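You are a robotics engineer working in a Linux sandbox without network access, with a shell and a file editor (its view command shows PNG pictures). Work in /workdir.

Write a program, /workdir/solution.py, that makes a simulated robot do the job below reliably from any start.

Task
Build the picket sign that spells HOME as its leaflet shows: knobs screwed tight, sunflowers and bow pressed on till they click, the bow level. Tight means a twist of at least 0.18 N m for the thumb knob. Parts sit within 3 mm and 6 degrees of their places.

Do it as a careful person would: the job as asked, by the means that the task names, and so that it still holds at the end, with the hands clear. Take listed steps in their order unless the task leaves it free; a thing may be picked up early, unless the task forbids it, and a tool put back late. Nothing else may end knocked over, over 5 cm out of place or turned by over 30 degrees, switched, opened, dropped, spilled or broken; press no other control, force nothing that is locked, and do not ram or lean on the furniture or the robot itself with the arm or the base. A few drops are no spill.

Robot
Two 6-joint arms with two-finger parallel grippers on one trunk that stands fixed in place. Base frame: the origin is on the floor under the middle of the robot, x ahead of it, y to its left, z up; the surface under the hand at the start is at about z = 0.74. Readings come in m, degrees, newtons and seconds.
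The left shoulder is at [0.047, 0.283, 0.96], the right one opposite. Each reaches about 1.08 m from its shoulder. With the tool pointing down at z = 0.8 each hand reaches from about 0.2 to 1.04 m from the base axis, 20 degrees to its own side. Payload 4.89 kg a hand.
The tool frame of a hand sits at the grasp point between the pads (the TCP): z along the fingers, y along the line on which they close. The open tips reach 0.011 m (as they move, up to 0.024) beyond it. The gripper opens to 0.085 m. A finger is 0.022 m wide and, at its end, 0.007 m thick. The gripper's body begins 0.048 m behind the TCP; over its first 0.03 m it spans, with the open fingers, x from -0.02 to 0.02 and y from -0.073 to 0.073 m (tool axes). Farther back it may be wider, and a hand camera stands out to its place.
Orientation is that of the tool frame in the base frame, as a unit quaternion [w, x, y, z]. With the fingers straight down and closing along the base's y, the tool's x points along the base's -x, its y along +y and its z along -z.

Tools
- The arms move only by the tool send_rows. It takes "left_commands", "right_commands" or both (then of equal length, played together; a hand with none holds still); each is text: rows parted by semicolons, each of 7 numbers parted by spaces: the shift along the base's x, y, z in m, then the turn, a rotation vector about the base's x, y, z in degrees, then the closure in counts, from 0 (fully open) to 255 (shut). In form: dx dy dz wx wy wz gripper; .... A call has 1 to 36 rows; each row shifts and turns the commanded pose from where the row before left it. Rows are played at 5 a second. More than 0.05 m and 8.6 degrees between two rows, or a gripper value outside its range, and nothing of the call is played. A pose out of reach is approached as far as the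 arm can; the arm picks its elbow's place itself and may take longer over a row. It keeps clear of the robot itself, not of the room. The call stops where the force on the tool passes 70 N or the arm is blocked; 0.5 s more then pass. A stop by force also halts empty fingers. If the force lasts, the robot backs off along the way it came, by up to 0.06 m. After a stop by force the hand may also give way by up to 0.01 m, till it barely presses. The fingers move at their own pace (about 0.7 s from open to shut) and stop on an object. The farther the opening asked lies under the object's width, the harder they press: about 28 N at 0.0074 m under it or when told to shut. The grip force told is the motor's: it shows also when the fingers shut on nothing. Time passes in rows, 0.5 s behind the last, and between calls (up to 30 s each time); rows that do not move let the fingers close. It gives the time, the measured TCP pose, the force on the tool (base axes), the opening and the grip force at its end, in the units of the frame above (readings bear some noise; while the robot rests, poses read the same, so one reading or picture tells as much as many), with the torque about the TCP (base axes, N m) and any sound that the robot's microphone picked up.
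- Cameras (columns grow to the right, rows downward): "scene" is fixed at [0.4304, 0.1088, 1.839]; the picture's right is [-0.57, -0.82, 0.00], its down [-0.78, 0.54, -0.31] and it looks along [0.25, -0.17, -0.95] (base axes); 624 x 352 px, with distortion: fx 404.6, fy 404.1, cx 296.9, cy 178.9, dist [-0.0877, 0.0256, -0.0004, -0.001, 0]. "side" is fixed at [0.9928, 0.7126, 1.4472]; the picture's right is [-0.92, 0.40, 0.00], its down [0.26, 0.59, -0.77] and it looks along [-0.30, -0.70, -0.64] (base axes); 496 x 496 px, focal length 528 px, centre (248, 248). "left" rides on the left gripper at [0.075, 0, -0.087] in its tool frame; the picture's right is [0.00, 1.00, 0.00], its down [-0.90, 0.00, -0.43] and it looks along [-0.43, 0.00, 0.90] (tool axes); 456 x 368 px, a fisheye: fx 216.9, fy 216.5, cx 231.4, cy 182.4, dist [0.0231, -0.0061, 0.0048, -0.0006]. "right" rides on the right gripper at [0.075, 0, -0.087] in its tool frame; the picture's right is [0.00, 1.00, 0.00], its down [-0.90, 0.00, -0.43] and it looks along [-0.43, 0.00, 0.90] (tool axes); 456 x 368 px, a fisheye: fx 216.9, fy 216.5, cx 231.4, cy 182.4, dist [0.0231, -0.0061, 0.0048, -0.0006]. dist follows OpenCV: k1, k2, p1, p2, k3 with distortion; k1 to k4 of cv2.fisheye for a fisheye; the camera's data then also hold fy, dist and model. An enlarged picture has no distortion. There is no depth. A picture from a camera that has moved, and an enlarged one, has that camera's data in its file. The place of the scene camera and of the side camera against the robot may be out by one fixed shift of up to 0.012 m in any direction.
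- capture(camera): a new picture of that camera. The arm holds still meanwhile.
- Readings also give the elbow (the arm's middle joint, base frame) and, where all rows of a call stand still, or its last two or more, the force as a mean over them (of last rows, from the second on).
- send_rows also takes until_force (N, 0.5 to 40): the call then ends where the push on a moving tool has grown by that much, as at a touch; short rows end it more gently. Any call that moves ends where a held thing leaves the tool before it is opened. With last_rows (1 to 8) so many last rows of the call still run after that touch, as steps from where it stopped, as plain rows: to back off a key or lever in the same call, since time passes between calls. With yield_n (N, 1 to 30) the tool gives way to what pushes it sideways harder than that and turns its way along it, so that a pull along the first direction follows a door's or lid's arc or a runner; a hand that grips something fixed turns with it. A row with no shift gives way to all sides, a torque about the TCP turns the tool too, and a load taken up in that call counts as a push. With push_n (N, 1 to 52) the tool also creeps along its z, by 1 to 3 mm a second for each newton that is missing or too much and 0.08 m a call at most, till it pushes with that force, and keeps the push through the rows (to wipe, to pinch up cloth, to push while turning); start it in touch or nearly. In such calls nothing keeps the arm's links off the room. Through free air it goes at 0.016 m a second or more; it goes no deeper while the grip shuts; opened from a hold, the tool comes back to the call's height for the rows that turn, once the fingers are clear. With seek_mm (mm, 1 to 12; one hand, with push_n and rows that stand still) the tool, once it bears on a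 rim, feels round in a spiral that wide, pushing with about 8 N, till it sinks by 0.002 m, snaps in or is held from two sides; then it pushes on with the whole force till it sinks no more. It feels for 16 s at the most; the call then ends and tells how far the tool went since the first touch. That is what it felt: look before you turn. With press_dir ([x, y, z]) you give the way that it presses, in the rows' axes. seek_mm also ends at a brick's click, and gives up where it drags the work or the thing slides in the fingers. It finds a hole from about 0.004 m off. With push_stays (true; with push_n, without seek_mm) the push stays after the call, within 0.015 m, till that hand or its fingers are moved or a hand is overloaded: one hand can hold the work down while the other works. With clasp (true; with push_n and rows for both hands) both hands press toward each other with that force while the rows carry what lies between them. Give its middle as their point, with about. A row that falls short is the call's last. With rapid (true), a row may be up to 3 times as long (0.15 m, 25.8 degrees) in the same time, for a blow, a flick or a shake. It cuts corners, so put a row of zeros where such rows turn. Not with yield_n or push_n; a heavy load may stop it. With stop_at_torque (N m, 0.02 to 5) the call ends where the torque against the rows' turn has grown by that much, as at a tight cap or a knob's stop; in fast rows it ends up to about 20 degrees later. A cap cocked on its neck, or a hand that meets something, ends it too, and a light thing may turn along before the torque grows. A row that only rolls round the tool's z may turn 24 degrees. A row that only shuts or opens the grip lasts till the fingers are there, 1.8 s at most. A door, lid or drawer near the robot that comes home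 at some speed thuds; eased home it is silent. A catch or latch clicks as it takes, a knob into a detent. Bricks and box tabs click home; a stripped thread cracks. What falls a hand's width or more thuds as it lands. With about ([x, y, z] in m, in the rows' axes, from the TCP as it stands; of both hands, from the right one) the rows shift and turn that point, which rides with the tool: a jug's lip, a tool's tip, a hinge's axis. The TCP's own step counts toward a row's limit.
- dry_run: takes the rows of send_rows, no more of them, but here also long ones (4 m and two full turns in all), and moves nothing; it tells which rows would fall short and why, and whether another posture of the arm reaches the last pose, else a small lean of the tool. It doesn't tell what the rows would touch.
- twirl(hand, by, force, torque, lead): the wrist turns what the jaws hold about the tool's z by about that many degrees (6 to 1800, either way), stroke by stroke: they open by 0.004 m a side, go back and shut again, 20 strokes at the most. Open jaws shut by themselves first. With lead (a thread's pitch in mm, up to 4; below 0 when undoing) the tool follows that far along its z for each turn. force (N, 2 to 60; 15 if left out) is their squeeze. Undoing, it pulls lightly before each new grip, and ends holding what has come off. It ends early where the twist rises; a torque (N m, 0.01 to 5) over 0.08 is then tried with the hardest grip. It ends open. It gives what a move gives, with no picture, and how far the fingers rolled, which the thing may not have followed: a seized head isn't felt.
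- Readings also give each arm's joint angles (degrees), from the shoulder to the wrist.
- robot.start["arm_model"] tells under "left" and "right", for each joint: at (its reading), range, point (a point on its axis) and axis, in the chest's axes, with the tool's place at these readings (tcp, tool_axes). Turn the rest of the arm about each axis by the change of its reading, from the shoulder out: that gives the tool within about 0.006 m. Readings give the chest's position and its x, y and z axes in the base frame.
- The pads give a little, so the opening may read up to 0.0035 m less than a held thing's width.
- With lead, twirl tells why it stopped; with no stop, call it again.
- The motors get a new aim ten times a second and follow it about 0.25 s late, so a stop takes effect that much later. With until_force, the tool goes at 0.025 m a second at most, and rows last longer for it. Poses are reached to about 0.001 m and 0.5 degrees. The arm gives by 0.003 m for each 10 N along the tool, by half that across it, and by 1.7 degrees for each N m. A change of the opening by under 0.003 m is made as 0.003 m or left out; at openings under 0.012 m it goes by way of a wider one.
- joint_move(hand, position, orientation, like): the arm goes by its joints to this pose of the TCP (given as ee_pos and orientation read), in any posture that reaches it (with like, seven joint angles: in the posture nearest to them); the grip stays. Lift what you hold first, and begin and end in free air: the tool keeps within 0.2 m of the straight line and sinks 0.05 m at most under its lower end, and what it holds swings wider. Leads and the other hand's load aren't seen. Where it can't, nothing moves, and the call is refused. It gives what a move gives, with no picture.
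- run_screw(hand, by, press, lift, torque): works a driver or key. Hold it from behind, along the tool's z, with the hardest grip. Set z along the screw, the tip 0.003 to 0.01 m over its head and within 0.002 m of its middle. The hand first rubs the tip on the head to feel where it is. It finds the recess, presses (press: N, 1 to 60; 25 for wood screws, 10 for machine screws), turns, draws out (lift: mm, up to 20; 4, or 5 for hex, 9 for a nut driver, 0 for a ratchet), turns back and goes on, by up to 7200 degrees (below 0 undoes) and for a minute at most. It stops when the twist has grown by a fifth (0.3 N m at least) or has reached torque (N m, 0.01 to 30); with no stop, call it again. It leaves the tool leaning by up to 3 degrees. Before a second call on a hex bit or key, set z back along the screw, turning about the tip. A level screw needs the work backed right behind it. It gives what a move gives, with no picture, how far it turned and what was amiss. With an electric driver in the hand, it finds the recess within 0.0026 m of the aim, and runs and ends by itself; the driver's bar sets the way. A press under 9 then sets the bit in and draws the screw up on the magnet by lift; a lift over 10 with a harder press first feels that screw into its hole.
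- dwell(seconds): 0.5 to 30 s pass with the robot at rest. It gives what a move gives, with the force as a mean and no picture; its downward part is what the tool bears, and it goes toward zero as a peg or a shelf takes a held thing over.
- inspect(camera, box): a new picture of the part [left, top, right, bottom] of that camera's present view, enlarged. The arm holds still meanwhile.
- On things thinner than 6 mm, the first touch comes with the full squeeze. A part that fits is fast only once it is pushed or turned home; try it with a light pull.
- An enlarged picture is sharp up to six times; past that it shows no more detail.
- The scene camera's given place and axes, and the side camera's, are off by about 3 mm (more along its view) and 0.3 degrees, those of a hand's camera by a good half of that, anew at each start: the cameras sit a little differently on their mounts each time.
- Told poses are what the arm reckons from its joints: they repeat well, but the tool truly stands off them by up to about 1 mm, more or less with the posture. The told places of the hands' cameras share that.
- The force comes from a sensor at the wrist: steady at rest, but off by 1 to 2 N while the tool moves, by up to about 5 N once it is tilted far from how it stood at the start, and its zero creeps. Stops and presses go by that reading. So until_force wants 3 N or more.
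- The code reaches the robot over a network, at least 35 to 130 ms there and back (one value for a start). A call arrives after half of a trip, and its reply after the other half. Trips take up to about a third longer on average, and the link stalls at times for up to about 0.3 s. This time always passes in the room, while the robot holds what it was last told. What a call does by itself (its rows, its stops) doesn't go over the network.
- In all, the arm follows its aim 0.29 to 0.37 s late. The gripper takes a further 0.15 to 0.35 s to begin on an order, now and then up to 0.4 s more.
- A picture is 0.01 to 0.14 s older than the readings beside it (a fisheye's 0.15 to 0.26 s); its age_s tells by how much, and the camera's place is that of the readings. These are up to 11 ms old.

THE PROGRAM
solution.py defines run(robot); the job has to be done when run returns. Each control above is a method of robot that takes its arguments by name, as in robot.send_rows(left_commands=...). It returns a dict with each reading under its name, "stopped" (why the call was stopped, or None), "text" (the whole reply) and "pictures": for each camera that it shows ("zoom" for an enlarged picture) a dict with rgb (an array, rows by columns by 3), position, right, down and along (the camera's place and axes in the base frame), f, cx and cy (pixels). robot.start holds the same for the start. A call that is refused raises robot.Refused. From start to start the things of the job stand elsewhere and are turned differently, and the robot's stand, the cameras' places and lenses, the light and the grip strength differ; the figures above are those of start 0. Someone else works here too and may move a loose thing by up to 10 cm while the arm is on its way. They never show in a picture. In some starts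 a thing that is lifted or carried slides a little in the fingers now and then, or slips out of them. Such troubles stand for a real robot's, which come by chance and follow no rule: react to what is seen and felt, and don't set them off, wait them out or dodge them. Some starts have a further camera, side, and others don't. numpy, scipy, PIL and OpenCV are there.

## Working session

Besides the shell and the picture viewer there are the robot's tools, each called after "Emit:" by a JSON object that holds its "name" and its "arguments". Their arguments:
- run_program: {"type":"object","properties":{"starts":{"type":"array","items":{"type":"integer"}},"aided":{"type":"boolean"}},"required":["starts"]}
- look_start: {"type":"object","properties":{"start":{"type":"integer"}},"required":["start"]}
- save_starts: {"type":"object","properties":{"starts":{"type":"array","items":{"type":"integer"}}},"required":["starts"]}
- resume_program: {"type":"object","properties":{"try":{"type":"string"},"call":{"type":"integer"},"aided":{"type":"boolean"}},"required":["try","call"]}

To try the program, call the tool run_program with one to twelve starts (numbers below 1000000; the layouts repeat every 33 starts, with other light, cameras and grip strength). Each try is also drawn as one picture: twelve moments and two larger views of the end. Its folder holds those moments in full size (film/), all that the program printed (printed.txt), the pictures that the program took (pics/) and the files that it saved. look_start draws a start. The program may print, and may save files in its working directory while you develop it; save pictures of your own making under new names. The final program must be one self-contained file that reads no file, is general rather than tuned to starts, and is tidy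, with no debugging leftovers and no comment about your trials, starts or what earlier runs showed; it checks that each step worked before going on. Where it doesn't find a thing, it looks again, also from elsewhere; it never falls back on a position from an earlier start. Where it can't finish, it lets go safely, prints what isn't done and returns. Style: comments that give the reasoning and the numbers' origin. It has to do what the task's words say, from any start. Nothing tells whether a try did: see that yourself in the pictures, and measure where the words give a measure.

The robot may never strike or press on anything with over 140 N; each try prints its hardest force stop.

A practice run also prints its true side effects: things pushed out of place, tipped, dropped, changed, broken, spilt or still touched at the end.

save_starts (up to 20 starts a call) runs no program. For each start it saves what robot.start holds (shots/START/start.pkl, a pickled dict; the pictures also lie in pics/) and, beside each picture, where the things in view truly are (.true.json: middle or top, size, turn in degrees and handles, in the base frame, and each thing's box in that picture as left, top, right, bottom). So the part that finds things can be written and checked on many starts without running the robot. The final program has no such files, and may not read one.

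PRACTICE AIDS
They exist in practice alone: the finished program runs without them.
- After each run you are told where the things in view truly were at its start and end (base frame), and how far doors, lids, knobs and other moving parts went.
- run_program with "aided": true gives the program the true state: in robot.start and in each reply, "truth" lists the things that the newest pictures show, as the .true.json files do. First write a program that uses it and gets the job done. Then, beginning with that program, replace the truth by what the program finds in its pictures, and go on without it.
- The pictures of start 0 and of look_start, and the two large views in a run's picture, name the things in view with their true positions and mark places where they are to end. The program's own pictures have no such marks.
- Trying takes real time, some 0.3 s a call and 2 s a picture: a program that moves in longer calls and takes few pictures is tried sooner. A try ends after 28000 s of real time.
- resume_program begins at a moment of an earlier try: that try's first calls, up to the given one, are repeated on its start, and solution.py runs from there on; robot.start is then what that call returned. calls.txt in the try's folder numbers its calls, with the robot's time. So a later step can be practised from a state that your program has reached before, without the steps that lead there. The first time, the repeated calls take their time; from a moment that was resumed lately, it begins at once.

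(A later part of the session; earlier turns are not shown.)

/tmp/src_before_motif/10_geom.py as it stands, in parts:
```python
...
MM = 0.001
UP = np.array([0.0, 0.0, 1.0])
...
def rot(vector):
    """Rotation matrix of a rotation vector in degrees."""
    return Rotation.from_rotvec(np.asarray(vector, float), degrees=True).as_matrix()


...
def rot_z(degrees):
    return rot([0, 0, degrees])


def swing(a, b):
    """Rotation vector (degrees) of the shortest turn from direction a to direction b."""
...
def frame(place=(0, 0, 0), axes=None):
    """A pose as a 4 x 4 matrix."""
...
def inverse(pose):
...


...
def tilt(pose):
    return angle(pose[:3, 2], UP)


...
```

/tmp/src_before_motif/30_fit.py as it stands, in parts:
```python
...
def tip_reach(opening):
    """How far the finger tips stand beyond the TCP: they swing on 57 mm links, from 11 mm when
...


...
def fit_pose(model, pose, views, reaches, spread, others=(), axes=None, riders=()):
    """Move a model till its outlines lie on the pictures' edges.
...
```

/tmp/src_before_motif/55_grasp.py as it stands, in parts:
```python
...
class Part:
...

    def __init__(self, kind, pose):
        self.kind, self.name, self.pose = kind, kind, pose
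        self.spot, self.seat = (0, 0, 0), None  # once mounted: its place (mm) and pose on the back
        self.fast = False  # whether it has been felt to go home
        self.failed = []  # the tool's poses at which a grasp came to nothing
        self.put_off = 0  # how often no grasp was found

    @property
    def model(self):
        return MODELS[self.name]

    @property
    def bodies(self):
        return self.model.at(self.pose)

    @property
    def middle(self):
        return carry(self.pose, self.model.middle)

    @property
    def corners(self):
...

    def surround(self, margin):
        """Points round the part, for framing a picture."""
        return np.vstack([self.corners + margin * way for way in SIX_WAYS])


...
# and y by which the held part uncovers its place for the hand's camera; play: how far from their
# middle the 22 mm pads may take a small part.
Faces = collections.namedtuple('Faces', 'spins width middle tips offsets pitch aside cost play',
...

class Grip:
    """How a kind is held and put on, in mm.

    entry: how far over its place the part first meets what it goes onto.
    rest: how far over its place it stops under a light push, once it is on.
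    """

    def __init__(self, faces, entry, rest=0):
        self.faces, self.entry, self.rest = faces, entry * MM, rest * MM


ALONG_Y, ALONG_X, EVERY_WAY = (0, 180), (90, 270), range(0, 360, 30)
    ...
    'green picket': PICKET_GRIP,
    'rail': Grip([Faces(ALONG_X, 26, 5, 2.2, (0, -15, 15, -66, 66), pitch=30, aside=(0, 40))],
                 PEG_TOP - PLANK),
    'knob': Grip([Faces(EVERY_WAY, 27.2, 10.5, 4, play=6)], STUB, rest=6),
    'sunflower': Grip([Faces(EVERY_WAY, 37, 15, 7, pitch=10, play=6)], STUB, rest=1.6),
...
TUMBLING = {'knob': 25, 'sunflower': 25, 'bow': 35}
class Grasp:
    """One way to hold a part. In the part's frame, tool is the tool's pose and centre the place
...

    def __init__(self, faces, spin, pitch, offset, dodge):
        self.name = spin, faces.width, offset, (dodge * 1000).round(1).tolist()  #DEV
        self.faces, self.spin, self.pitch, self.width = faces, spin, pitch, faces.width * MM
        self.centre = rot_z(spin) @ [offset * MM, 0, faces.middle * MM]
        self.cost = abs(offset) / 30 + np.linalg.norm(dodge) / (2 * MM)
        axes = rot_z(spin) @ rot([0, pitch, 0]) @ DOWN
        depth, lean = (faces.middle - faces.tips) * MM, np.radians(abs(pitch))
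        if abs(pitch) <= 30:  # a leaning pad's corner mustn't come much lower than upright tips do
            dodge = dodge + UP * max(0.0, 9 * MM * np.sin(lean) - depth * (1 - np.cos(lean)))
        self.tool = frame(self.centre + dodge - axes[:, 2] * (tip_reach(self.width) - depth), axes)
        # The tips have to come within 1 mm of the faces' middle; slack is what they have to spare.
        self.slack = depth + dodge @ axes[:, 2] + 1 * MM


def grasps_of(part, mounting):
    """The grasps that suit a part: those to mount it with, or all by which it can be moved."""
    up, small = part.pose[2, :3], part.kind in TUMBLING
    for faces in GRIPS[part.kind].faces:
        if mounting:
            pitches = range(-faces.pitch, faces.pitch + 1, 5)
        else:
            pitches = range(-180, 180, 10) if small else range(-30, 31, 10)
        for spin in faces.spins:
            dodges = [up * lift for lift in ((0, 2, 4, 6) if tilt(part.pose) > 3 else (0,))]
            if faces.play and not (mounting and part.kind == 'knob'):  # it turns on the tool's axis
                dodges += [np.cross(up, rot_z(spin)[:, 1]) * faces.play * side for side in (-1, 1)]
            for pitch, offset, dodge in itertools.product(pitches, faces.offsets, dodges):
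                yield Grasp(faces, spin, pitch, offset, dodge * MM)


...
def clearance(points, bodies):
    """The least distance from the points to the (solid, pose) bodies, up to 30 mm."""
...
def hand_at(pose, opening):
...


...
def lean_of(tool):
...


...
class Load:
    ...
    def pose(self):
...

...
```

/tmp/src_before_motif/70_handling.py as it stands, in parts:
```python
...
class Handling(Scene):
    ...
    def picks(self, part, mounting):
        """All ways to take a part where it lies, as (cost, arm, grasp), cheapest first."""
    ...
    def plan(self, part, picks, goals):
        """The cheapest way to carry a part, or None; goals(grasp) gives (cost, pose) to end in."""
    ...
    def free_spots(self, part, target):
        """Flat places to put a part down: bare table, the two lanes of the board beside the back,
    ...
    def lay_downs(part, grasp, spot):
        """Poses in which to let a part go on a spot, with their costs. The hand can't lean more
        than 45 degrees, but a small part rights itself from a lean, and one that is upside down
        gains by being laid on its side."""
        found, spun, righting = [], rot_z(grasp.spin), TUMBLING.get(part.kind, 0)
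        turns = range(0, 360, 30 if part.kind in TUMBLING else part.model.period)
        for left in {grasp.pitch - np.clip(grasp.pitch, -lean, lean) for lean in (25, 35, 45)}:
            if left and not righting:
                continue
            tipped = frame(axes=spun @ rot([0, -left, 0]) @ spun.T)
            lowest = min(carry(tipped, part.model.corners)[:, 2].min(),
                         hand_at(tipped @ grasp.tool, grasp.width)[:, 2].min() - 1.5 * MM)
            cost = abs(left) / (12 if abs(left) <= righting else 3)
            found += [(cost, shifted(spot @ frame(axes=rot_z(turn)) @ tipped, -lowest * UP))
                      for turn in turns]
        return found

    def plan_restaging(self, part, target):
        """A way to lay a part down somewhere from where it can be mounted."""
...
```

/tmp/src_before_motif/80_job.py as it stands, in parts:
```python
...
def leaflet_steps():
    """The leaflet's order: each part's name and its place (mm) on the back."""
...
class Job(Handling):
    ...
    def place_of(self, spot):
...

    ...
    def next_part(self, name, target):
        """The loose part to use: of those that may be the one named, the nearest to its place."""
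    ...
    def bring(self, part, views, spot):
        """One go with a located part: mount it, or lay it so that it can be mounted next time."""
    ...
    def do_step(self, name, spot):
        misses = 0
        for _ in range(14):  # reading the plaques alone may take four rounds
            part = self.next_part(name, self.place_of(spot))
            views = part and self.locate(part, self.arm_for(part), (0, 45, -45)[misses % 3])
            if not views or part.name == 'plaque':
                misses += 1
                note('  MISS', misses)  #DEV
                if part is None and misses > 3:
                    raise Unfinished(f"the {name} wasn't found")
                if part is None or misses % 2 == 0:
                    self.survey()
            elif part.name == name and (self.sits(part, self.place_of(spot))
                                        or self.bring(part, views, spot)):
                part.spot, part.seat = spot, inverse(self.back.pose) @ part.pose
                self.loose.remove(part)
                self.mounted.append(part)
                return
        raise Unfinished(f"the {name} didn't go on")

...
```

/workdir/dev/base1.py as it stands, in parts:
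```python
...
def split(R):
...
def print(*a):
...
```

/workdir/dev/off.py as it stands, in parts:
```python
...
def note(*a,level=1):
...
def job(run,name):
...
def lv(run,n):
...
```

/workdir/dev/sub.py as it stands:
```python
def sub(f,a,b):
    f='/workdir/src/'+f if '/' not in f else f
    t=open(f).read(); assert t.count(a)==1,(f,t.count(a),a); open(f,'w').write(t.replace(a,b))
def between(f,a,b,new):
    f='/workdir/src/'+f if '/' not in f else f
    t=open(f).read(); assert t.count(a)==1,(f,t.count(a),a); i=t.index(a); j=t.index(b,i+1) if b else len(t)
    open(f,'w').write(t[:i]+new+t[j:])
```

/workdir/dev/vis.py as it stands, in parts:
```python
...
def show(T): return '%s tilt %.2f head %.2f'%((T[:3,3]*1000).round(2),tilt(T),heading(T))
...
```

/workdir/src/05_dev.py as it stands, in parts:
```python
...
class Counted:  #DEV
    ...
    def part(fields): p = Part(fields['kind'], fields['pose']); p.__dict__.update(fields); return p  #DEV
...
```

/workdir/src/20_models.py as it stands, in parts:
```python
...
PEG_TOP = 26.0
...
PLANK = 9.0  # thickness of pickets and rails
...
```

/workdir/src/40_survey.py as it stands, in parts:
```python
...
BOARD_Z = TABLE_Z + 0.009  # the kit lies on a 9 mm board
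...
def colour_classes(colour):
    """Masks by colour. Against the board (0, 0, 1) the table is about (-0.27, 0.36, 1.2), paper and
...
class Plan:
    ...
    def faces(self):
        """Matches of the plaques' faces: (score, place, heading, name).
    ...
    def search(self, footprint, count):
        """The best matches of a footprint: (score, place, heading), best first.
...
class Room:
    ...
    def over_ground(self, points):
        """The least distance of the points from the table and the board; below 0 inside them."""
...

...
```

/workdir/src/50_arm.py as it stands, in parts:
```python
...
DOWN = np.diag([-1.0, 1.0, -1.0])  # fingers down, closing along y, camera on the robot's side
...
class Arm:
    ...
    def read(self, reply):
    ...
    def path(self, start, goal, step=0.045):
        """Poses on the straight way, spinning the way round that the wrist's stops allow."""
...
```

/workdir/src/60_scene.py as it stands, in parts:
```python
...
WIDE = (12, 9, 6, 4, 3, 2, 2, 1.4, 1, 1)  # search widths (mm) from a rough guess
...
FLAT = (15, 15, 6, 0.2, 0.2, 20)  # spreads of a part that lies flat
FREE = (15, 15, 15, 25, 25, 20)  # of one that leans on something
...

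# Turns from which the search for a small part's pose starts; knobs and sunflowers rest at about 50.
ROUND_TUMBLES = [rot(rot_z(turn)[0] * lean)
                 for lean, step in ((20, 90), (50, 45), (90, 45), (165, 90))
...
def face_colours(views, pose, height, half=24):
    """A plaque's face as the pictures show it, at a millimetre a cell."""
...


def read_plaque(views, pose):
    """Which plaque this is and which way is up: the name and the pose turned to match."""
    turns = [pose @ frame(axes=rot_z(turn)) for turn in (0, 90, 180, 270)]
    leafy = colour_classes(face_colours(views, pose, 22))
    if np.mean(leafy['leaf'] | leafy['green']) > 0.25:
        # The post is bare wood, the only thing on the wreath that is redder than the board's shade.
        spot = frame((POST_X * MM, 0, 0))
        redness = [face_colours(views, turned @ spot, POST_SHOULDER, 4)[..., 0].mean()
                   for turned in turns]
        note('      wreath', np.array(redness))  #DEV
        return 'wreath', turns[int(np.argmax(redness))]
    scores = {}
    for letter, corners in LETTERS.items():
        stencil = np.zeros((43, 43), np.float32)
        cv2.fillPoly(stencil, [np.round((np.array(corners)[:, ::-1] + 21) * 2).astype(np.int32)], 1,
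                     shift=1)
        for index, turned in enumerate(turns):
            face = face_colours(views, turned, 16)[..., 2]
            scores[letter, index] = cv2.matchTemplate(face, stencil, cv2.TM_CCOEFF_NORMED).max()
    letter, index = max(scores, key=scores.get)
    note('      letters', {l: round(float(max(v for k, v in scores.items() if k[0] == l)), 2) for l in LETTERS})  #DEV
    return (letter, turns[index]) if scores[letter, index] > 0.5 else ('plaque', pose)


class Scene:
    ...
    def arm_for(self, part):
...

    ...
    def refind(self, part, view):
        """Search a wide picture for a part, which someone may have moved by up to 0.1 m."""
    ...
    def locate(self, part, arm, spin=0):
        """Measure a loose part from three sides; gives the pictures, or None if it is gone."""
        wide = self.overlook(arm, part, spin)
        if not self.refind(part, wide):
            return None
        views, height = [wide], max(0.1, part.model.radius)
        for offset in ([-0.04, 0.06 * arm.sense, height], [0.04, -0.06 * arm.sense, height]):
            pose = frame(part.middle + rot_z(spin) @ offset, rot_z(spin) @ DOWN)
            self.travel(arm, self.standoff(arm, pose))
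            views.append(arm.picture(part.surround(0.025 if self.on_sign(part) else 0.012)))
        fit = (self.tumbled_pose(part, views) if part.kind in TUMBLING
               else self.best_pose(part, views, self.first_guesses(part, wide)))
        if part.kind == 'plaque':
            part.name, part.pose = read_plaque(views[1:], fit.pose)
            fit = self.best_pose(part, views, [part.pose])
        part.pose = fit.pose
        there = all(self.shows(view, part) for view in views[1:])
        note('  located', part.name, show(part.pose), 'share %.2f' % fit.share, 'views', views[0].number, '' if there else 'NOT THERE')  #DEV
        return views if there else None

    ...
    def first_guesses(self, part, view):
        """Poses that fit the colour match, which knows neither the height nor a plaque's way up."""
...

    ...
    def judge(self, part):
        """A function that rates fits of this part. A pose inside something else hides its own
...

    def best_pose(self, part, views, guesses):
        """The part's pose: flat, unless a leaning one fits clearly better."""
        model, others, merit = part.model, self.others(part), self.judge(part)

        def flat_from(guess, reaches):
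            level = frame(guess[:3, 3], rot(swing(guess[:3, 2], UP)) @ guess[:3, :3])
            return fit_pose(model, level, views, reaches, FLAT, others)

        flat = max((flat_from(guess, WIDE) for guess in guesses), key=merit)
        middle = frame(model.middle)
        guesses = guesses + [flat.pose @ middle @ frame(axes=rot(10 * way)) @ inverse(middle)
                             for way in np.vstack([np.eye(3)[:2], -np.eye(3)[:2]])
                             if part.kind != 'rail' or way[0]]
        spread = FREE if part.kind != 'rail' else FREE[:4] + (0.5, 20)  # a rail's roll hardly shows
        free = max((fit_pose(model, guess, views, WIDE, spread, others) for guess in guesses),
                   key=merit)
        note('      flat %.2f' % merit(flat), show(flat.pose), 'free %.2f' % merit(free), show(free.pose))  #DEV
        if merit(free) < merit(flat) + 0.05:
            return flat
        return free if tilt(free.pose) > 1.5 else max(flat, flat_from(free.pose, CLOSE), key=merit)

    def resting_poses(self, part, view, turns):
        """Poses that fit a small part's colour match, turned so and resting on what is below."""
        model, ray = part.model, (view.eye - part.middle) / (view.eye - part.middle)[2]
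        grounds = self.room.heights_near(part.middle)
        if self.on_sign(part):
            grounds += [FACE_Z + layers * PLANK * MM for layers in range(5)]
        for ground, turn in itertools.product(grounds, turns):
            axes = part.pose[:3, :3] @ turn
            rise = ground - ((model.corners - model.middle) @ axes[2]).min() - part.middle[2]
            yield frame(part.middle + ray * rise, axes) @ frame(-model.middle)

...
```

View /workdir/dev/t.png

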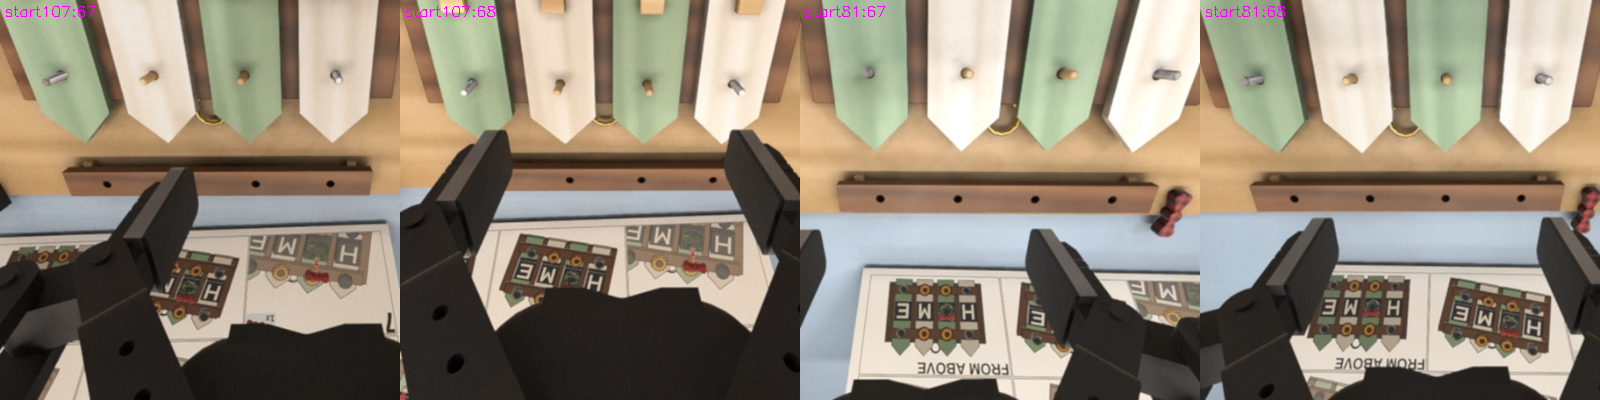

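```bash
cd /workdir && python3 - <<'E'
exec(open('/workdir/dev/sub.py').read())
between('src/60_scene.py','''    def best_pose(self''','''    def resting_poses(''','''    def best_pose(self, part, views, guesses):
        """The part's pose: flat, unless a leaning one fits clearly better."""
        model, others, merit = part.model, self.others(part), self.judge(part)
        middle = frame(model.middle)

        def flat_from(guess, reaches):
            up = UP * np.sign(guess[2, 2])
            level = frame(guess[:3, 3], rot(swing(guess[:3, 2], up)) @ guess[:3, :3])
            return fit_pose(model, level, views, reaches, FLAT, others)

        best = max((flat_from(guess, WIDE) for guess in guesses), key=merit)
        for leans, spread, lead in RAIL_LEANS if part.kind == 'rail' else LEANS:
            starts = [best.pose @ middle @ frame(axes=rot(sense * np.array(lean))) @ inverse(middle)
                      for lean in leans for sense in (1, -1)]
            free = max((fit_pose(model, start, views, WIDE, spread, others)
                        for start in guesses + starts), key=merit)
            best = max(best, flat_from(free.pose, WIDE[3:]), key=merit)
            note('      flat %.2f' % merit(best), show(best.pose), 'free %.2f' % merit(free), show(free.pose))  #DEV
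            if tilt(free.pose) > 1.5 and merit(free) > merit(best) + lead:
                best = free
        return best

''')
sub('src/60_scene.py','''
# Turns from which the search for a small''','''
# Leans from which the search for a large part's pose starts, its spreads, and by how much it must
# fit better than the pose before. A rail's roll shows faintly: a false one gains up to 0.1.
LEANS = [([(10, 0, 0), (0, 10, 0)], FREE, 0.05)]
RAIL_LEANS = [([(10, 0, 0)], FREE[:4] + (0.5, 20), 0.05), ([(0, 25, 0)], FREE[:4] + (3, 20), 0.15)]
# Turns from which the search for a small''')
E
cat > dev/relocate.py <<'E'
# rerun the first locate of each step and compare with what was logged
exec(open('/workdir/dev/off.py').read())
import re,os
VERB=len(sys.argv)>3
runs=sorted(sum((glob.glob('/workdir/runs/%s*'%r) for r in sys.argv[1].split(',')),[]))
steps=eval(sys.argv[2])
for r in runs:
    run=os.path.basename(r); line=[]
    for k,c in zip(*[iter(re.split(r'^STEP (\d+) ',open(r+'/log.txt').read(),flags=re.M)[1:])]*2):
        k=int(k); m=re.search(r'located (.*?) \[(.*?)\] tilt (\S+) head (\S+) share (\S+) views (\d+)',c)
        if k not in steps or not m or 'MISS' in c[:m.start()]: continue
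        j=job(run,'%02d'%k); name,spot=leaflet_steps()[k]; part=j.next_part(name,j.place_of(spot)); n=int(m.group(6))
        vs=[lv(run,n+i) for i in range(3)]
        arm=j.arm_for(part); j.overlook=lambda *a: vs[0]; j.travel=lambda *a: 0; it=iter(vs[1:]); arm.picture=lambda *a: next(it)
        ok=j.locate(part,arm)
        d=np.linalg.norm(part.pose[:3,3]*1000-np.array(m.group(2).split(),float)); t=tilt(part.pose)-float(m.group(3))
        line.append('%s:%.1f/%.0f%s'%(part.name[:4],d,t,'' if ok and part.name==m.group(1) and d<1.2 and abs(t)<2.5 else ' **%d**'%k))
    print(run,' '.join(line),flush=True)
E
(timeout 570 python3 dev/relocate.py 027 '[0,1,2,3,4,5,14,15,16,17]' > dev/s1.txt 2>&1 &  timeout 570 python3 dev/relocate.py 026 '[0,1,2,3,4,5,14,15,16,17]' > dev/s2.txt 2>&1; wait); cat dev/s1.txt dev/s2.txt
```

```text
027_start100 whit:0.0/0 gree:0.0/-0 whit:0.0/0 gree:0.0/0 rail:0.1/0 rail:0.0/-0 H:0.0/0 wrea:0.1/-0 M:0.0/0 E:0.0/-0
027_start101 whit:0.0/0 gree:0.1/0 whit:0.0/-0 gree:0.1/0 rail:0.1/-0 rail:0.0/-0 H:0.0/0 wrea:0.0/0 M:0.1/-0 E:0.0/0
027_start103 whit:0.1/-0 gree:0.0/-0 whit:0.0/0 gree:0.0/-0 rail:0.0/-0 rail:0.0/0 H:0.1/-0 wrea:0.1/0 E:0.0/-0 E:0.0/-0
027_start105 whit:0.1/-0 gree:0.0/-0 whit:0.0/0 gree:0.1/-0 rail:0.1/0 rail:0.1/-0 H:0.1/0 wrea:0.1/0
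027_start107 whit:0.1/0 gree:0.1/0 whit:0.0/-0 gree:0.0/-0 rail:0.1/-0 rail:0.1/-0 H:0.1/0 wrea:0.1/-0 E:0.1/-0 E:0.1/0
027_start79 whit:0.1/-0 gree:0.1/0 whit:0.0/0 gree:0.0/0 rail:0.0/-0 rail:0.1/-0 H:0.1/-0 wrea:0.1/-0 M:0.1/-0 E:0.0/0
027_start80 whit:0.0/0 gree:0.0/0 whit:0.0/-0 gree:0.1/0 rail:0.0/0 rail:0.1/0 H:0.0/0 wrea:0.1/-0 E:0.1/-0 E:0.0/-0
027_start81 whit:0.1/-0 gree:0.1/-0 whit:0.0/0 gree:0.0/0 rail:0.0/0 rail:0.0/-0 H:0.0/-0 wrea:0.0/-0 E:0.1/0 E:0.0/0
027_start82 whit:0.0/0 gree:0.1/0 whit:0.1/-0 gree:0.1/-0 rail:0.1/-0 rail:0.0/0 H:0.0/0 wrea:0.0/-0 E:0.1/0 E:0.1/-0
027_start83 whit:0.0/0 gree:0.0/0 whit:0.0/-0 gree:0.0/0 rail:0.0/-0 rail:0.0/-0 H:0.0/-0 wrea:0.1/-0 E:0.0/-0 E:0.1/-0
027_start84 whit:0.0/0 gree:0.0/0 whit:0.1/-0 gree:0.0/0 rail:0.0/0 rail:0.1/-0 H:0.0/-0 wrea:0.0/0 E:0.1/0 E:0.0/0
027_start85 whit:0.1/0 gree:0.0/-0 whit:0.0/0 gree:0.1/-0 rail:0.0/-0 rail:0.0/0 H:0.0/-0 wrea:0.1/-0 E:0.0/-0 E:0.1/0
026_start67 whit:0.0/0 gree:0.0/-0 whit:0.0/0 gree:0.1/0 rail:0.0/0 rail:0.0/-0 H:0.0/-0 wrea:0.1/0 M:0.0/-0 E:0.0/-0
026_start68 whit:0.0/-0 gree:0.0/0 whit:0.1/0 gree:0.0/-0 rail:0.1/-0 rail:0.0/0 H:0.1/-0 wrea:0.0/0 M:0.1/0 E:0.1/-0
026_start69 whit:0.0/0 gree:0.0/-0 whit:0.1/0 gree:0.1/-0 rail:0.0/0 rail:0.1/0 H:0.1/-0 wrea:0.0/-0 E:0.1/0 E:0.1/-0
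026_start70 whit:0.1/0 gree:0.1/-0 whit:0.0/0 gree:0.1/-0 rail:0.1/0 rail:0.1/-0 H:0.1/0 wrea:0.1/-0 E:0.1/-0 E:0.0/-0
026_start71 whit:0.1/0 gree:0.1/0 whit:0.1/-0 gree:0.0/0 rail:0.0/0 rail:0.0/-0 H:0.0/-0 wrea:0.0/0 M:0.1/0 E:0.1/0
026_start72 whit:0.1/-0 gree:0.0/-0 whit:0.0/0 gree:0.0/0 rail:0.1/-0 rail:0.1/-0 H:0.1/-0 wrea:0.0/0 M:0.0/-0 E:0.0/-0
026_start73 whit:0.0/-0 gree:0.1/0 whit:0.0/-0 gree:0.0/-0 rail:0.1/0 rail:0.0/-0 H:0.1/0 wrea:0.1/-0 M:0.1/0 E:0.1/-0
026_start74 whit:0.1/-0 gree:0.1/-0 whit:0.1/-0 gree:0.0/-0 rail:0.0/-0 rail:0.1/0 H:0.0/0 wrea:0.0/0 E:0.1/-0 E:0.0/-0
026_start75 whit:0.1/0 gree:0.0/-0 whit:0.0/-0 gree:0.0/-0 rail:0.1/0 rail:0.0/-0 H:0.0/0 wrea:0.1/-0 E:0.0/0 E:0.1/0
026_start76 whit:0.1/0 gree:0.1/-0 whit:0.0/-0 gree:0.1/0 rail:0.1/0 rail:0.1/-0 H:0.1/0 wrea:0.0/0 E:0.0/-0 E:0.1/0
026_start77 whit:0.0/0 gree:0.1/0 whit:0.1/0 gree:0.0/0 rail:0.1/-0 rail:0.1/-0 H:0.0/-0 wrea:0.1/0 E:0.1/0 E:0.1/-0
026_start78 whit:0.0/0 gree:0.0/0 whit:0.0/-0 gree:0.1/0 rail:0.0/0 rail:0.1/0 H:0.0/-0 wrea:0.0/0 E:0.0/0 E:0.0/-0
```

```bash
cd /workdir && python3 - <<'E'
exec(open('/workdir/dev/sub.py').read())
sub('src/60_scene.py','''    """Which plaque this is and which way is up: the name and the pose turned to match."""
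    turns = [pose @ frame(axes=rot_z(turn)) for turn in (0, 90, 180, 270)]
    leafy = colour_classes(face_colours(views, pose, 22))
''','''    """Which plaque this is and which way is up: the name and the pose turned to match."""
    if np.mean(colour_classes(face_colours(views, pose, 14, 22))['black']) > 0.9:  # its back
        return 'plaque', pose @ frame(14 * MM * UP, rot([180, 0, 0]))
    turns = [pose @ frame(axes=rot_z(turn)) for turn in (0, 90, 180, 270)]
    leafy = colour_classes(face_colours(views, pose, 22))
''')
sub('src/60_scene.py','''def read_plaque(''','''def on_edge(pose):
    return abs(tilt(pose) - 90) < 15


def read_plaque(''')
sub('src/60_scene.py','''        if not self.refind(part, wide):
            return None
''','''        # A plaque that has been stood on its edge doesn't show its footprint, unless it has fallen.
        standing = [part.pose] if part.kind == 'plaque' and on_edge(part.pose) else []
        if not (self.refind(part, wide) or standing):
            return None
''')
sub('src/60_scene.py','''               else self.best_pose(part, views, self.first_guesses(part, wide)))
        if part.kind == 'plaque':
''','''               else self.best_pose(part, views, self.first_guesses(part, wide) + standing))
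        if part.kind == 'plaque' and not on_edge(fit.pose):
''')
sub('src/60_scene.py','''UP * np.sign(guess[2, 2])''','''np.copysign(UP, guess[2, 2])''')
sub('src/55_grasp.py','''    def surround(self''','''    @property
    def overturned(self):
        return tilt(self.pose) > 75

    def surround(self''')
sub('src/55_grasp.py','''    up, small = part.pose[2, :3], part.kind in TUMBLING
''','''    up = part.pose[2, :3]
''')
sub('src/55_grasp.py','''        else:
            pitches = range(-180, 180, 10) if small else range(-30, 31, 10)
''','''        elif part.kind in TUMBLING:
            pitches = range(-180, 180, 10)
        else:
            pitches = range(-180, 180, 15) if part.overturned else range(-30, 31, 10)
''')
sub('src/70_handling.py','''        than 45 degrees, but a small part rights itself from a lean, and one that is upside down
        gains by being laid on its side."""
        found, spun, righting = [], rot_z(grasp.spin), TUMBLING.get(part.kind, 0)
        turns = range(0, 360, 30 if part.kind in TUMBLING else part.model.period)
''','''        than 45 degrees, but a part rights itself from a lean, and one that is upside down gains
        by being laid on its side."""
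        found, spun = [], rot_z(grasp.spin)
        righting = TUMBLING.get(part.kind, 45 if part.overturned else 0)
        turns = range(0, 360, 30 if righting else part.model.period)
''')
sub('src/80_job.py','''            views = part and self.locate(part, self.arm_for(part), (0, 45, -45)[misses % 3])
            if not views or part.name == 'plaque':
''','''            setbacks = misses + (len(part.failed) + part.put_off if part else 0)
            views = part and self.locate(part, self.arm_for(part), (0, 45, -45)[setbacks % 3])
            if views and part.name == 'plaque' and part.overturned:  # to be read, it must be turned
                self.bring(part, views, spot)
            elif not views or part.name == 'plaque':
''')
E
cat > dev/t.py <<'E'
exec(open('/workdir/dev/off.py').read())
for run,k,n,xy,kind in (('028_start99',14,236,[0.725,0.125],'plaque'),('028_start109',17,285,[0.73,-0.16],'plaque'),('028_start108',5,108,[0.535,-0.065],'rail'),('028_start110',5,138,[0.638,-0.066],'rail')):
    j=job(run,'%02d'%k); name,spot=leaflet_steps()[k]; part=j.next_part(name,j.place_of(spot)); part.pose=frame(xy+[BOARD_Z])
    vs=[lv(run,n+i) for i in range(3)]
    arm=j.arm_for(part); j.overlook=lambda *a: vs[0]; j.travel=lambda *a: 0; it=iter(vs[1:]); arm.picture=lambda *a: next(it)
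    ok=j.locate(part,arm)
    for f in (j.plan_mounting,j.plan_restaging):
        t=time.time(); plan=f(part,j.place_of(spot))
        print(f.__name__,'%.1fs'%(time.time()-t),plan.cost,plan.arm and (plan.arm.side,plan.grasp.name,plan.grasp.pitch,plan.opening,show(plan.goal),'leans',lean_of(part.pose@plan.grasp.tool),lean_of(plan.goal@plan.grasp.tool)))
    if kind=='plaque':
        part.pose=plan.goal; plan=j.plan_restaging(part,j.place_of(spot))
        print('then',plan.cost,plan.arm and (plan.arm.side,plan.grasp.name,plan.grasp.pitch,plan.opening,show(plan.goal),'leans',lean_of(part.pose@plan.grasp.tool),lean_of(plan.goal@plan.grasp.tool)))
E
python3 dev/t.py 2>&1 | cut -c1-230
```

```text
    refind [(0.97, [3.0, 54.0], 170.0, 'plaque')]
      flat 0.85 [729.08 181.52 751.66] tilt 0.04 head 172.66 free 0.85 [729.08 181.53 751.65] tilt 0.22 head 172.69
      flat 0.85 [729.09 181.51 765.66] tilt 179.96 head 172.66 free 0.85 [729.11 181.48 765.65] tilt 179.79 head 172.69
      shows 237 covered 1.00 share 0.83
      shows 238 covered 1.00 share 0.98
  located plaque [729.09 181.51 765.66] tilt 179.96 head 172.66 share 0.85 views 236 
plan_mounting 0.0s inf None
plan_restaging 24.8s 40.193339590335505 ('left', (270, 56, 0, [0.0, 0.0, -2.0]), -135, 0.07200000000000001, '[617.68 198.56 773.85] tilt 90.00 head 149.16', 'leans', 44.98043415252225, 45.000000000000014)
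then 7.182653061224489 ('left', (270, 56, 0, [0.0, 0.0, 0.0]), -60, 0.07200000000000001, '[677.68 197.68 763.25] tilt 35.00 head 149.16', 'leans', 29.999999999999996, 24.999999999999996)
    refind [(0.99, [12.0, -56.0], 10.0, 'plaque')]
      flat 0.87 [ 742.54 -215.49  751.18] tilt 0.21 head 11.61 free 0.88 [ 742.63 -215.52  751.05] tilt 0.77 head 11.61
      flat 0.87 [ 742.49 -215.49  765.19] tilt 179.79 head 11.61 free 0.88 [ 742.44 -215.5   765.05] tilt 179.23 head 11.61
      shows 286 covered 1.00 share 0.84
      shows 287 covered 1.00 share 0.96
  located plaque [ 742.49 -215.49  765.19] tilt 179.79 head 11.61 share 0.87 views 285 
plan_mounting 0.0s inf None
plan_restaging 25.0s 42.84590643857925 ('right', (270, 56, 0, [0.0, 0.0, -2.0]), -135, 0.07200000000000001, '[ 847.   -287.    773.85] tilt 90.00 head -0.00', 'leans', 44.99373001388674, 45.0)
then 9.519513714942196 ('right', (90, 56, 0, [0.0, 0.0, 0.0]), 60, 0.07200000000000001, '[ 847.   -287.    763.25] tilt 35.00 head -0.00', 'leans', 29.999999999999996, 24.999999999999993)
    refind [(0.83, [-20.0, -0.0], 2.0, 'rail')]
      flat 0.17 [518.02 -64.92 754.7 ] tilt 0.10 head 0.08 free 0.18 [517.71 -65.26 755.04] tilt 0.72 head 0.13
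      flat 0.17 [517.96 -64.94 754.77] tilt 0.12 head 0.08 free 0.54 [514.2  -64.85 756.64] tilt 33.14 head -0.07
      shows 109 covered 1.00 share 0.79
      shows 110 covered 1.00 share 0.50
  located rail [514.2  -64.85 756.64] tilt 33.14 head -0.07 share 0.54 views 108 
plan_mounting 1.3s inf None
plan_restaging 5.3s inf None
    refind [(0.86, [-21.0, -0.0], 2.0, 'rail')]
      flat 0.24 [621.42 -66.96 754.28] tilt 0.05 head 0.11 free 0.17 [620.84 -66.97 753.83] tilt 0.53 head 0.40
      flat 0.24 [621.42 -66.96 754.28] tilt 0.05 head 0.11 free 0.50 [616.92 -67.   755.06] tilt 26.38 head 0.08
      shows 139 covered 1.00 share 0.81
      shows 140 covered 1.00 share 0.51
  located rail [616.92 -67.   755.06] tilt 26.38 head 0.08 share 0.50 views 138 
plan_mounting 1.1s inf None
plan_restaging 2.3s inf None
```

```bash
cd /workdir && python3 - <<'E'
exec(open('/workdir/dev/sub.py').read())
between('src/55_grasp.py','''# middle the 22 mm pads may take a small part.''','''class Grip:''','''# middle the 22 mm pads may take a small part; roll: how far off square they may meet the faces,
# just to move a part that lies rolled over (the rail's diagonal runs at 19 degrees).
Faces = collections.namedtuple('Faces',
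                               'spins width middle tips offsets pitch aside cost play roll',
                               defaults=((0,), 0, (0, 0), 0, 0, 0))


''')
sub('src/55_grasp.py','''    'rail': Grip([Faces(ALONG_X, 26, 5, 2.2, (0, -15, 15, -66, 66), pitch=30, aside=(0, 40))],
                 PEG_TOP - PLANK),
''','''    'rail': Grip([Faces(ALONG_X, 26, 5, 2.2, (0, -15, 15, -66, 66), pitch=30, aside=(0, 40),
                        roll=19)], PEG_TOP - PLANK),
''')
sub('src/55_grasp.py','''spin, pitch, offset, dodge):
''','''spin, pitch, roll, offset, dodge):
''')
sub('src/55_grasp.py','''self.name = spin, faces.width, offset,''','''self.name = spin, faces.width, roll, offset,''')
sub('src/55_grasp.py','''        self.cost = abs(offset) / 30 + np.linalg.norm(dodge) / (2 * MM)
        axes = rot_z(spin) @ rot([0, pitch, 0]) @ DOWN
''','''        self.cost = abs(offset) / 30 + abs(roll) / 10 + np.linalg.norm(dodge) / (2 * MM)
        axes = rot_z(spin) @ rot([roll, 0, 0]) @ rot([0, pitch, 0]) @ DOWN
''')
sub('src/55_grasp.py','''        for spin in faces.spins:
''','''        rolls = {0} if mounting or tilt(part.pose) < 10 else {0, faces.roll, -faces.roll}
        for spin, roll in itertools.product(faces.spins, rolls):
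''')
sub('src/55_grasp.py','''Grasp(faces, spin, pitch, offset, dodge * MM)''','''Grasp(faces, spin, pitch, roll, offset, dodge * MM)''')
E
grep -n "Grasp(" src/*.py; sed -i "s/(('028_start99',14,236,\[0.725,0.125\],'plaque'),('028_start109',17,285,\[0.73,-0.16\],'plaque'),/(/" dev/t.py; python3 dev/t.py 2>&1 | cut -c1-230 | grep plan_
```

```text
src/55_grasp.py:121:                yield Grasp(faces, spin, pitch, roll, offset, dodge * MM)
plan_mounting 1.3s inf None
plan_restaging 8.8s inf None
plan_mounting 1.1s inf None
plan_restaging 4.0s 10.299960202555981 ('left', (90, 26, -19, -15, [-0.0, -0.0, 0.0]), 10, 0.034, '[597.  -65.  762.9] tilt 0.00 head 2.00', 'leans', 12.461794354127935, 21.384573318714544)
```

```bash
cd /workdir && cat > dev/t2.py <<'E'
exec(open('/workdir/dev/off.py').read())
VERB=False
for run,k,n,xy,kind in (('028_start108',5,108,[0.535,-0.065],'rail'),('028_start110',5,138,[0.638,-0.066],'rail')):
    j=job(run,'%02d'%k); name,spot=leaflet_steps()[k]; part=j.next_part(name,j.place_of(spot)); part.pose=frame(xy+[BOARD_Z])
    vs=[lv(run,n+i) for i in range(3)]
    arm=j.arm_for(part); j.overlook=lambda *a: vs[0]; j.travel=lambda *a: 0; it=iter(vs[1:]); arm.picture=lambda *a: next(it)
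    ok=j.locate(part,arm); print(part.pose[:3,2], part.corners[:,2].min())
    c=0
    for cost,arm,g in j.picks(part,False):
        if arm.side!='left' or g.pitch or g.name[3] or g.spin!=90: continue
        tool=part.pose@g.tool; pts=hand_at(tool,g.width+.008)
        print(g.name,'cost %.1f slack %.1f lean %.0f ground %.1f gap %.1f'%(cost,g.slack*1000,lean_of(tool),j.room.over_ground(pts)*1000,clearance(pts,j.others(part))*1000))
    print([show(s) for s in j.free_spots(part,j.place_of(spot))[:5]])
E
python3 dev/t2.py; sed -n '/^def tip_reach/,/^class/p' src/*.py | head -50
```

```text
[ 0.5467 -0.001   0.8374] 0.7495509932014429
(90, 26, 0, 0, [-0.0, 0.0, 0.0]) cost 2.7 slack 3.8 lean 33 ground -3.1 gap -6.9
(90, 26, -19, 0, [-0.0, 0.0, 0.0]) cost 2.9 slack 3.8 lean 14 ground 3.9 gap -3.2
(90, 26, 0, 0, [-1.1, 0.0, 1.7]) cost 3.7 slack 2.1 lean 33 ground -1.1 gap -5.1
(90, 26, -19, 0, [-1.1, 0.0, 1.7]) cost 3.9 slack 1.9 lean 14 ground 5.9 gap -3.7
(90, 26, 0, 0, [-2.2, 0.0, 3.3]) cost 4.7 slack 0.5 lean 33 ground 0.9 gap -4.2
['[498. -63. 757.] tilt 0.00 head -2.00', '[800. -65. 757.] tilt 0.00 head -2.00', '[898.16 324.24 740.  ] tilt 0.00 head -0.11', '[ 926.7  -455.81  740.  ] tilt 0.00 head -0.11', '[928.16 324.18 740.  ] tilt 0.00 head -0.11']
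[0.4444 0.0019 0.8958] 0.749169891902706
(90, 26, 0, 0, [-0.0, -0.0, 0.0]) cost 2.0 slack 3.8 lean 26 ground -2.1 gap -4.1
(90, 26, -19, 0, [-0.0, -0.0, 0.0]) cost 2.4 slack 3.8 lean 7 ground 5.3 gap -3.2
(90, 26, 0, 0, [-0.9, -0.0, 1.8]) cost 3.0 slack 2.0 lean 26 ground -0.1 gap -4.1
(90, 26, -19, 0, [-0.9, -0.0, 1.8]) cost 3.4 slack 1.8 lean 7 ground 7.3 gap -1.2
(90, 26, 0, 0, [-1.8, -0.0, 3.6]) cost 4.0 slack 0.2 lean 26 ground 1.9 gap -3.3
['[597. -65. 757.] tilt 0.00 head 2.00', '[897. -65. 757.] tilt 0.00 head 2.00', '[969.58 -69.52 740.  ] tilt 0.00 head -0.30', '[969.42 -99.52 740.  ] tilt 0.00 head -0.30', '[969.73 -39.52 740.  ] tilt 0.00 head -0.30']
def tip_reach(opening):
    """How far the finger tips stand beyond the TCP: they swing on 57 mm links, from 11 mm when
    open to 24 mm when shut."""
    return 0.0241 - 0.057 + np.sqrt(0.057 ** 2 - (opening / 2 - 0.0062) ** 2)


def gripper_solids(opening):
    """Pads, finger links and body in the tool frame."""
    y, tip = opening / 2 / MM, tip_reach(opening) / MM
    solids = [prism(oblong(-38, 38, -38, 38), -75, -130), prism(oblong(-20, 20, -38, 38), -48, -80)]
    for side in (1, -1):
        solids.append(prism(oblong(-11, 11, side * y, side * (y + 7)), tip - 38, tip))
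        links = [(9, y + 7, tip - 5), (9, y + 14, tip - 8), (13, y + 2, tip - 38),
                 (14, y + 22, tip - 36), (14, y / 2 + 54, tip - 50), (20, y + 2, tip - 46),
                 (20, 8, -60), (20, 70, -65)]
        solids.append(Solid([np.array([s * a, side * b, c]) * MM
                             for a, b, c in links for s in (1, -1)]))
    return solids


class View:
```

```bash
cd /workdir && python3 - <<'E'
exec(open('/workdir/dev/sub.py').read())
sub('src/55_grasp.py','''# just to move a part that lies rolled over (the rail's diagonal runs at 19 degrees).''','''# just to move a part that lies rolled over (they then hold it by two opposite edges).''')
sub('src/55_grasp.py','''roll=19)]''','''roll=30)]''')
sub('src/55_grasp.py','''        rolls = {0} if mounting or tilt(part.pose) < 10 else {0, faces.roll, -faces.roll}
''','''        rolls = [0] if mounting or tilt(part.pose) < 10 else range(-faces.roll, faces.roll + 1, 15)
''')
sub('src/55_grasp.py','''        self.tool = frame(self.centre + dodge - axes[:, 2] * (tip_reach(self.width) - depth), axes)
''','''        beyond = depth + self.width / 4 * np.sin(np.radians(abs(roll)))  # to get at the lower edge
        self.tool = frame(self.centre + dodge - axes[:, 2] * (tip_reach(self.width) - beyond), axes)
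''')
E
python3 dev/t2.py | grep cost;  python3 dev/t.py 2>&1 | cut -c1-230 | grep plan_; python3 build.py dev/x_drops.py runs/028_start108/state_05.pkl; grep -n "" runs/028_start108/calls.txt | sed -n '1,2p'; grep -E "checkpoint (05|14|17)" runs/028_start{108,110,99,109}/log.txt
```

```text
(90, 26, 0, 0, [-0.0, 0.0, 0.0]) cost 2.7 slack 3.8 lean 33 ground -3.1 gap -6.9
(90, 26, -15, 0, [-0.0, 0.0, 0.0]) cost 2.7 slack 3.8 lean 18 ground 0.7 gap -4.1
(90, 26, -30, 0, [-0.0, 0.0, 0.0]) cost 3.3 slack 3.8 lean 3 ground 5.1 gap -2.3
(90, 26, 0, 0, [-1.1, 0.0, 1.7]) cost 3.7 slack 2.1 lean 33 ground -1.1 gap -5.1
(90, 26, -15, 0, [-1.1, 0.0, 1.7]) cost 3.7 slack 1.9 lean 18 ground 2.7 gap -4.1
(90, 26, -30, 0, [-1.1, 0.0, 1.7]) cost 4.3 slack 1.8 lean 3 ground 7.1 gap -0.7
(90, 26, 0, 0, [-2.2, 0.0, 3.3]) cost 4.7 slack 0.5 lean 33 ground 0.9 gap -4.2
(90, 26, 15, 0, [-0.0, 0.0, 0.0]) cost 6.3 slack 3.8 lean 48 ground -8.6 gap -6.0
(90, 26, 15, 0, [-1.1, 0.0, 1.7]) cost 7.3 slack 2.5 lean 48 ground -6.6 gap -6.0
(90, 26, 15, 0, [-2.2, 0.0, 3.3]) cost 8.3 slack 1.1 lean 48 ground -4.6 gap -6.5
(90, 26, 0, 0, [-0.0, -0.0, 0.0]) cost 2.0 slack 3.8 lean 26 ground -2.1 gap -4.1
(90, 26, -15, 0, [-0.0, -0.0, 0.0]) cost 2.3 slack 3.8 lean 11 ground 2.0 gap -4.0
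(90, 26, 0, 0, [-0.9, -0.0, 1.8]) cost 3.0 slack 2.0 lean 26 ground -0.1 gap -4.1
(90, 26, -15, 0, [-0.9, -0.0, 1.8]) cost 3.3 slack 1.8 lean 11 ground 4.0 gap -3.4
(90, 26, -30, 0, [-0.0, -0.0, 0.0]) cost 3.4 slack 3.8 lean 4 ground 3.6 gap -1.0
(90, 26, 0, 0, [-1.8, -0.0, 3.6]) cost 4.0 slack 0.2 lean 26 ground 1.9 gap -3.3
(90, 26, -30, 0, [-0.9, -0.0, 1.8]) cost 4.4 slack 1.8 lean 4 ground 5.6 gap -3.0
plan_mounting 1.3s inf None
plan_restaging 14.0s 11.95431566820053 ('left', (90, 26, -30, 0, [-1.1, 0.0, 1.7]), 0, 0.034, '[498.   -63.   767.06] tilt 0.00 head -2.00', 'leans', 3.137691501391108, 30.0)
plan_mounting 1.0s inf None
plan_restaging 5.2s 11.203795867140867 ('left', (270, 26, 30, 0, [-0.0, -0.0, 0.0]), 0, 0.034, '[597.   -65.   768.74] tilt 0.00 head 2.00', 'leans', 3.6172321994421566, 29.999999999999996)
resume at call 349
2415 lines
1:1 2.3 s send_rows
2:2 5.7 s send_rows
runs/028_start108/log.txt:checkpoint 05 call 349
runs/028_start110/log.txt:checkpoint 05 call 553
runs/028_start99/log.txt:checkpoint 05 call 297
runs/028_start99/log.txt:checkpoint 14 call 881
runs/028_start109/log.txt:checkpoint 05 call 475
runs/028_start109/log.txt:checkpoint 14 call 897
runs/028_start109/log.txt:checkpoint 17 call 1106
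```

```bash
cd /workdir && ls && wc -l src/*.py && cat build.py && cat dev/x_drops.py
```

```text
build.py
dev
m.png
m2.png
mont.py
pics
runs
shots
show_truth.py
solution.py
src
start0
    33 src/05_dev.py
   142 src/10_geom.py
   112 src/20_models.py
   256 src/30_fit.py
   289 src/40_survey.py
   189 src/50_arm.py
   194 src/55_grasp.py
   470 src/60_scene.py
   324 src/70_handling.py
   379 src/80_job.py
  2388 total
import glob,sys,base64,pickle
final='final' in sys.argv
extra=[a for a in sys.argv[1:] if a.endswith('.py')]
t=''.join(open(f).read() for f in sorted(glob.glob('/workdir/src/*.py'))+extra)
for a in sys.argv[1:]:
    if a.endswith('.pkl'):
        b=open(a,'rb').read(); t=t.replace('STATE = None  #DEV','STATE = %r  #DEV'%base64.b64encode(b)); print('resume at call',pickle.loads(b)['n'])
if final: t=''.join(l for l in t.splitlines(True) if not l.rstrip().endswith('#DEV'))
open('/workdir/solution.py','w').write(t); compile(t,'s','exec'); print(len(t.splitlines()),'lines')

# practice only: let go of parts over the sign, to exercise the recovery
_put_on, _DONE, _RNG = Job.put_on, set(), []
WHICH = {1: .3, 2: .6, 3: .6, 4: .5, 5: .5, 14: 1, 15: 1, 16: 1, 17: 1, 18: .7, **{k: .3 for k in range(6, 14)}}
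def put_on(self, load, host, seat):
    k, arm = len(self.mounted), load.arm
    if not _RNG: _RNG.append(np.random.default_rng(int(abs(self.back.pose[0, 3]) * 1e7)))
    rng = _RNG[0]
    if k not in _DONE:
        _DONE.add(k)
        if rng.random() < WHICH.get(k, 0):
            tool = load.tool_for(host.pose @ seat)
            tallest = max([FACE_Z + PEG_TOP * MM] + [p.corners[:, 2].max() for p in self.mounted])
            hanging = tool[2, 3] - self.extent(arm, tool)[:, 2].min()
            if rng.random() < 0.3:
                goal = shifted(tool, UP * (GRIPS[load.part.kind].entry + rng.uniform(0.006, 0.04)) + np.r_[rng.normal(0, 0.002, 2), 0])
            else:
                way = unit((load.origin - tool)[:3, 3] * [1, 1, 0])
                goal = shifted(tool, way * rng.uniform(0.005, 0.09) + UP * (tallest + hanging + 0.025 - tool[2, 3]))
            self.travel(arm, goal)
            note('    TEST DROP', (goal - tool)[:3, 3] * 1000)
            arm.load = None
            arm.jaws(load.width + 0.003)
            arm.load = load
            raise Dropped
    return _put_on(self, load, host, seat)
Job.put_on = put_on
```

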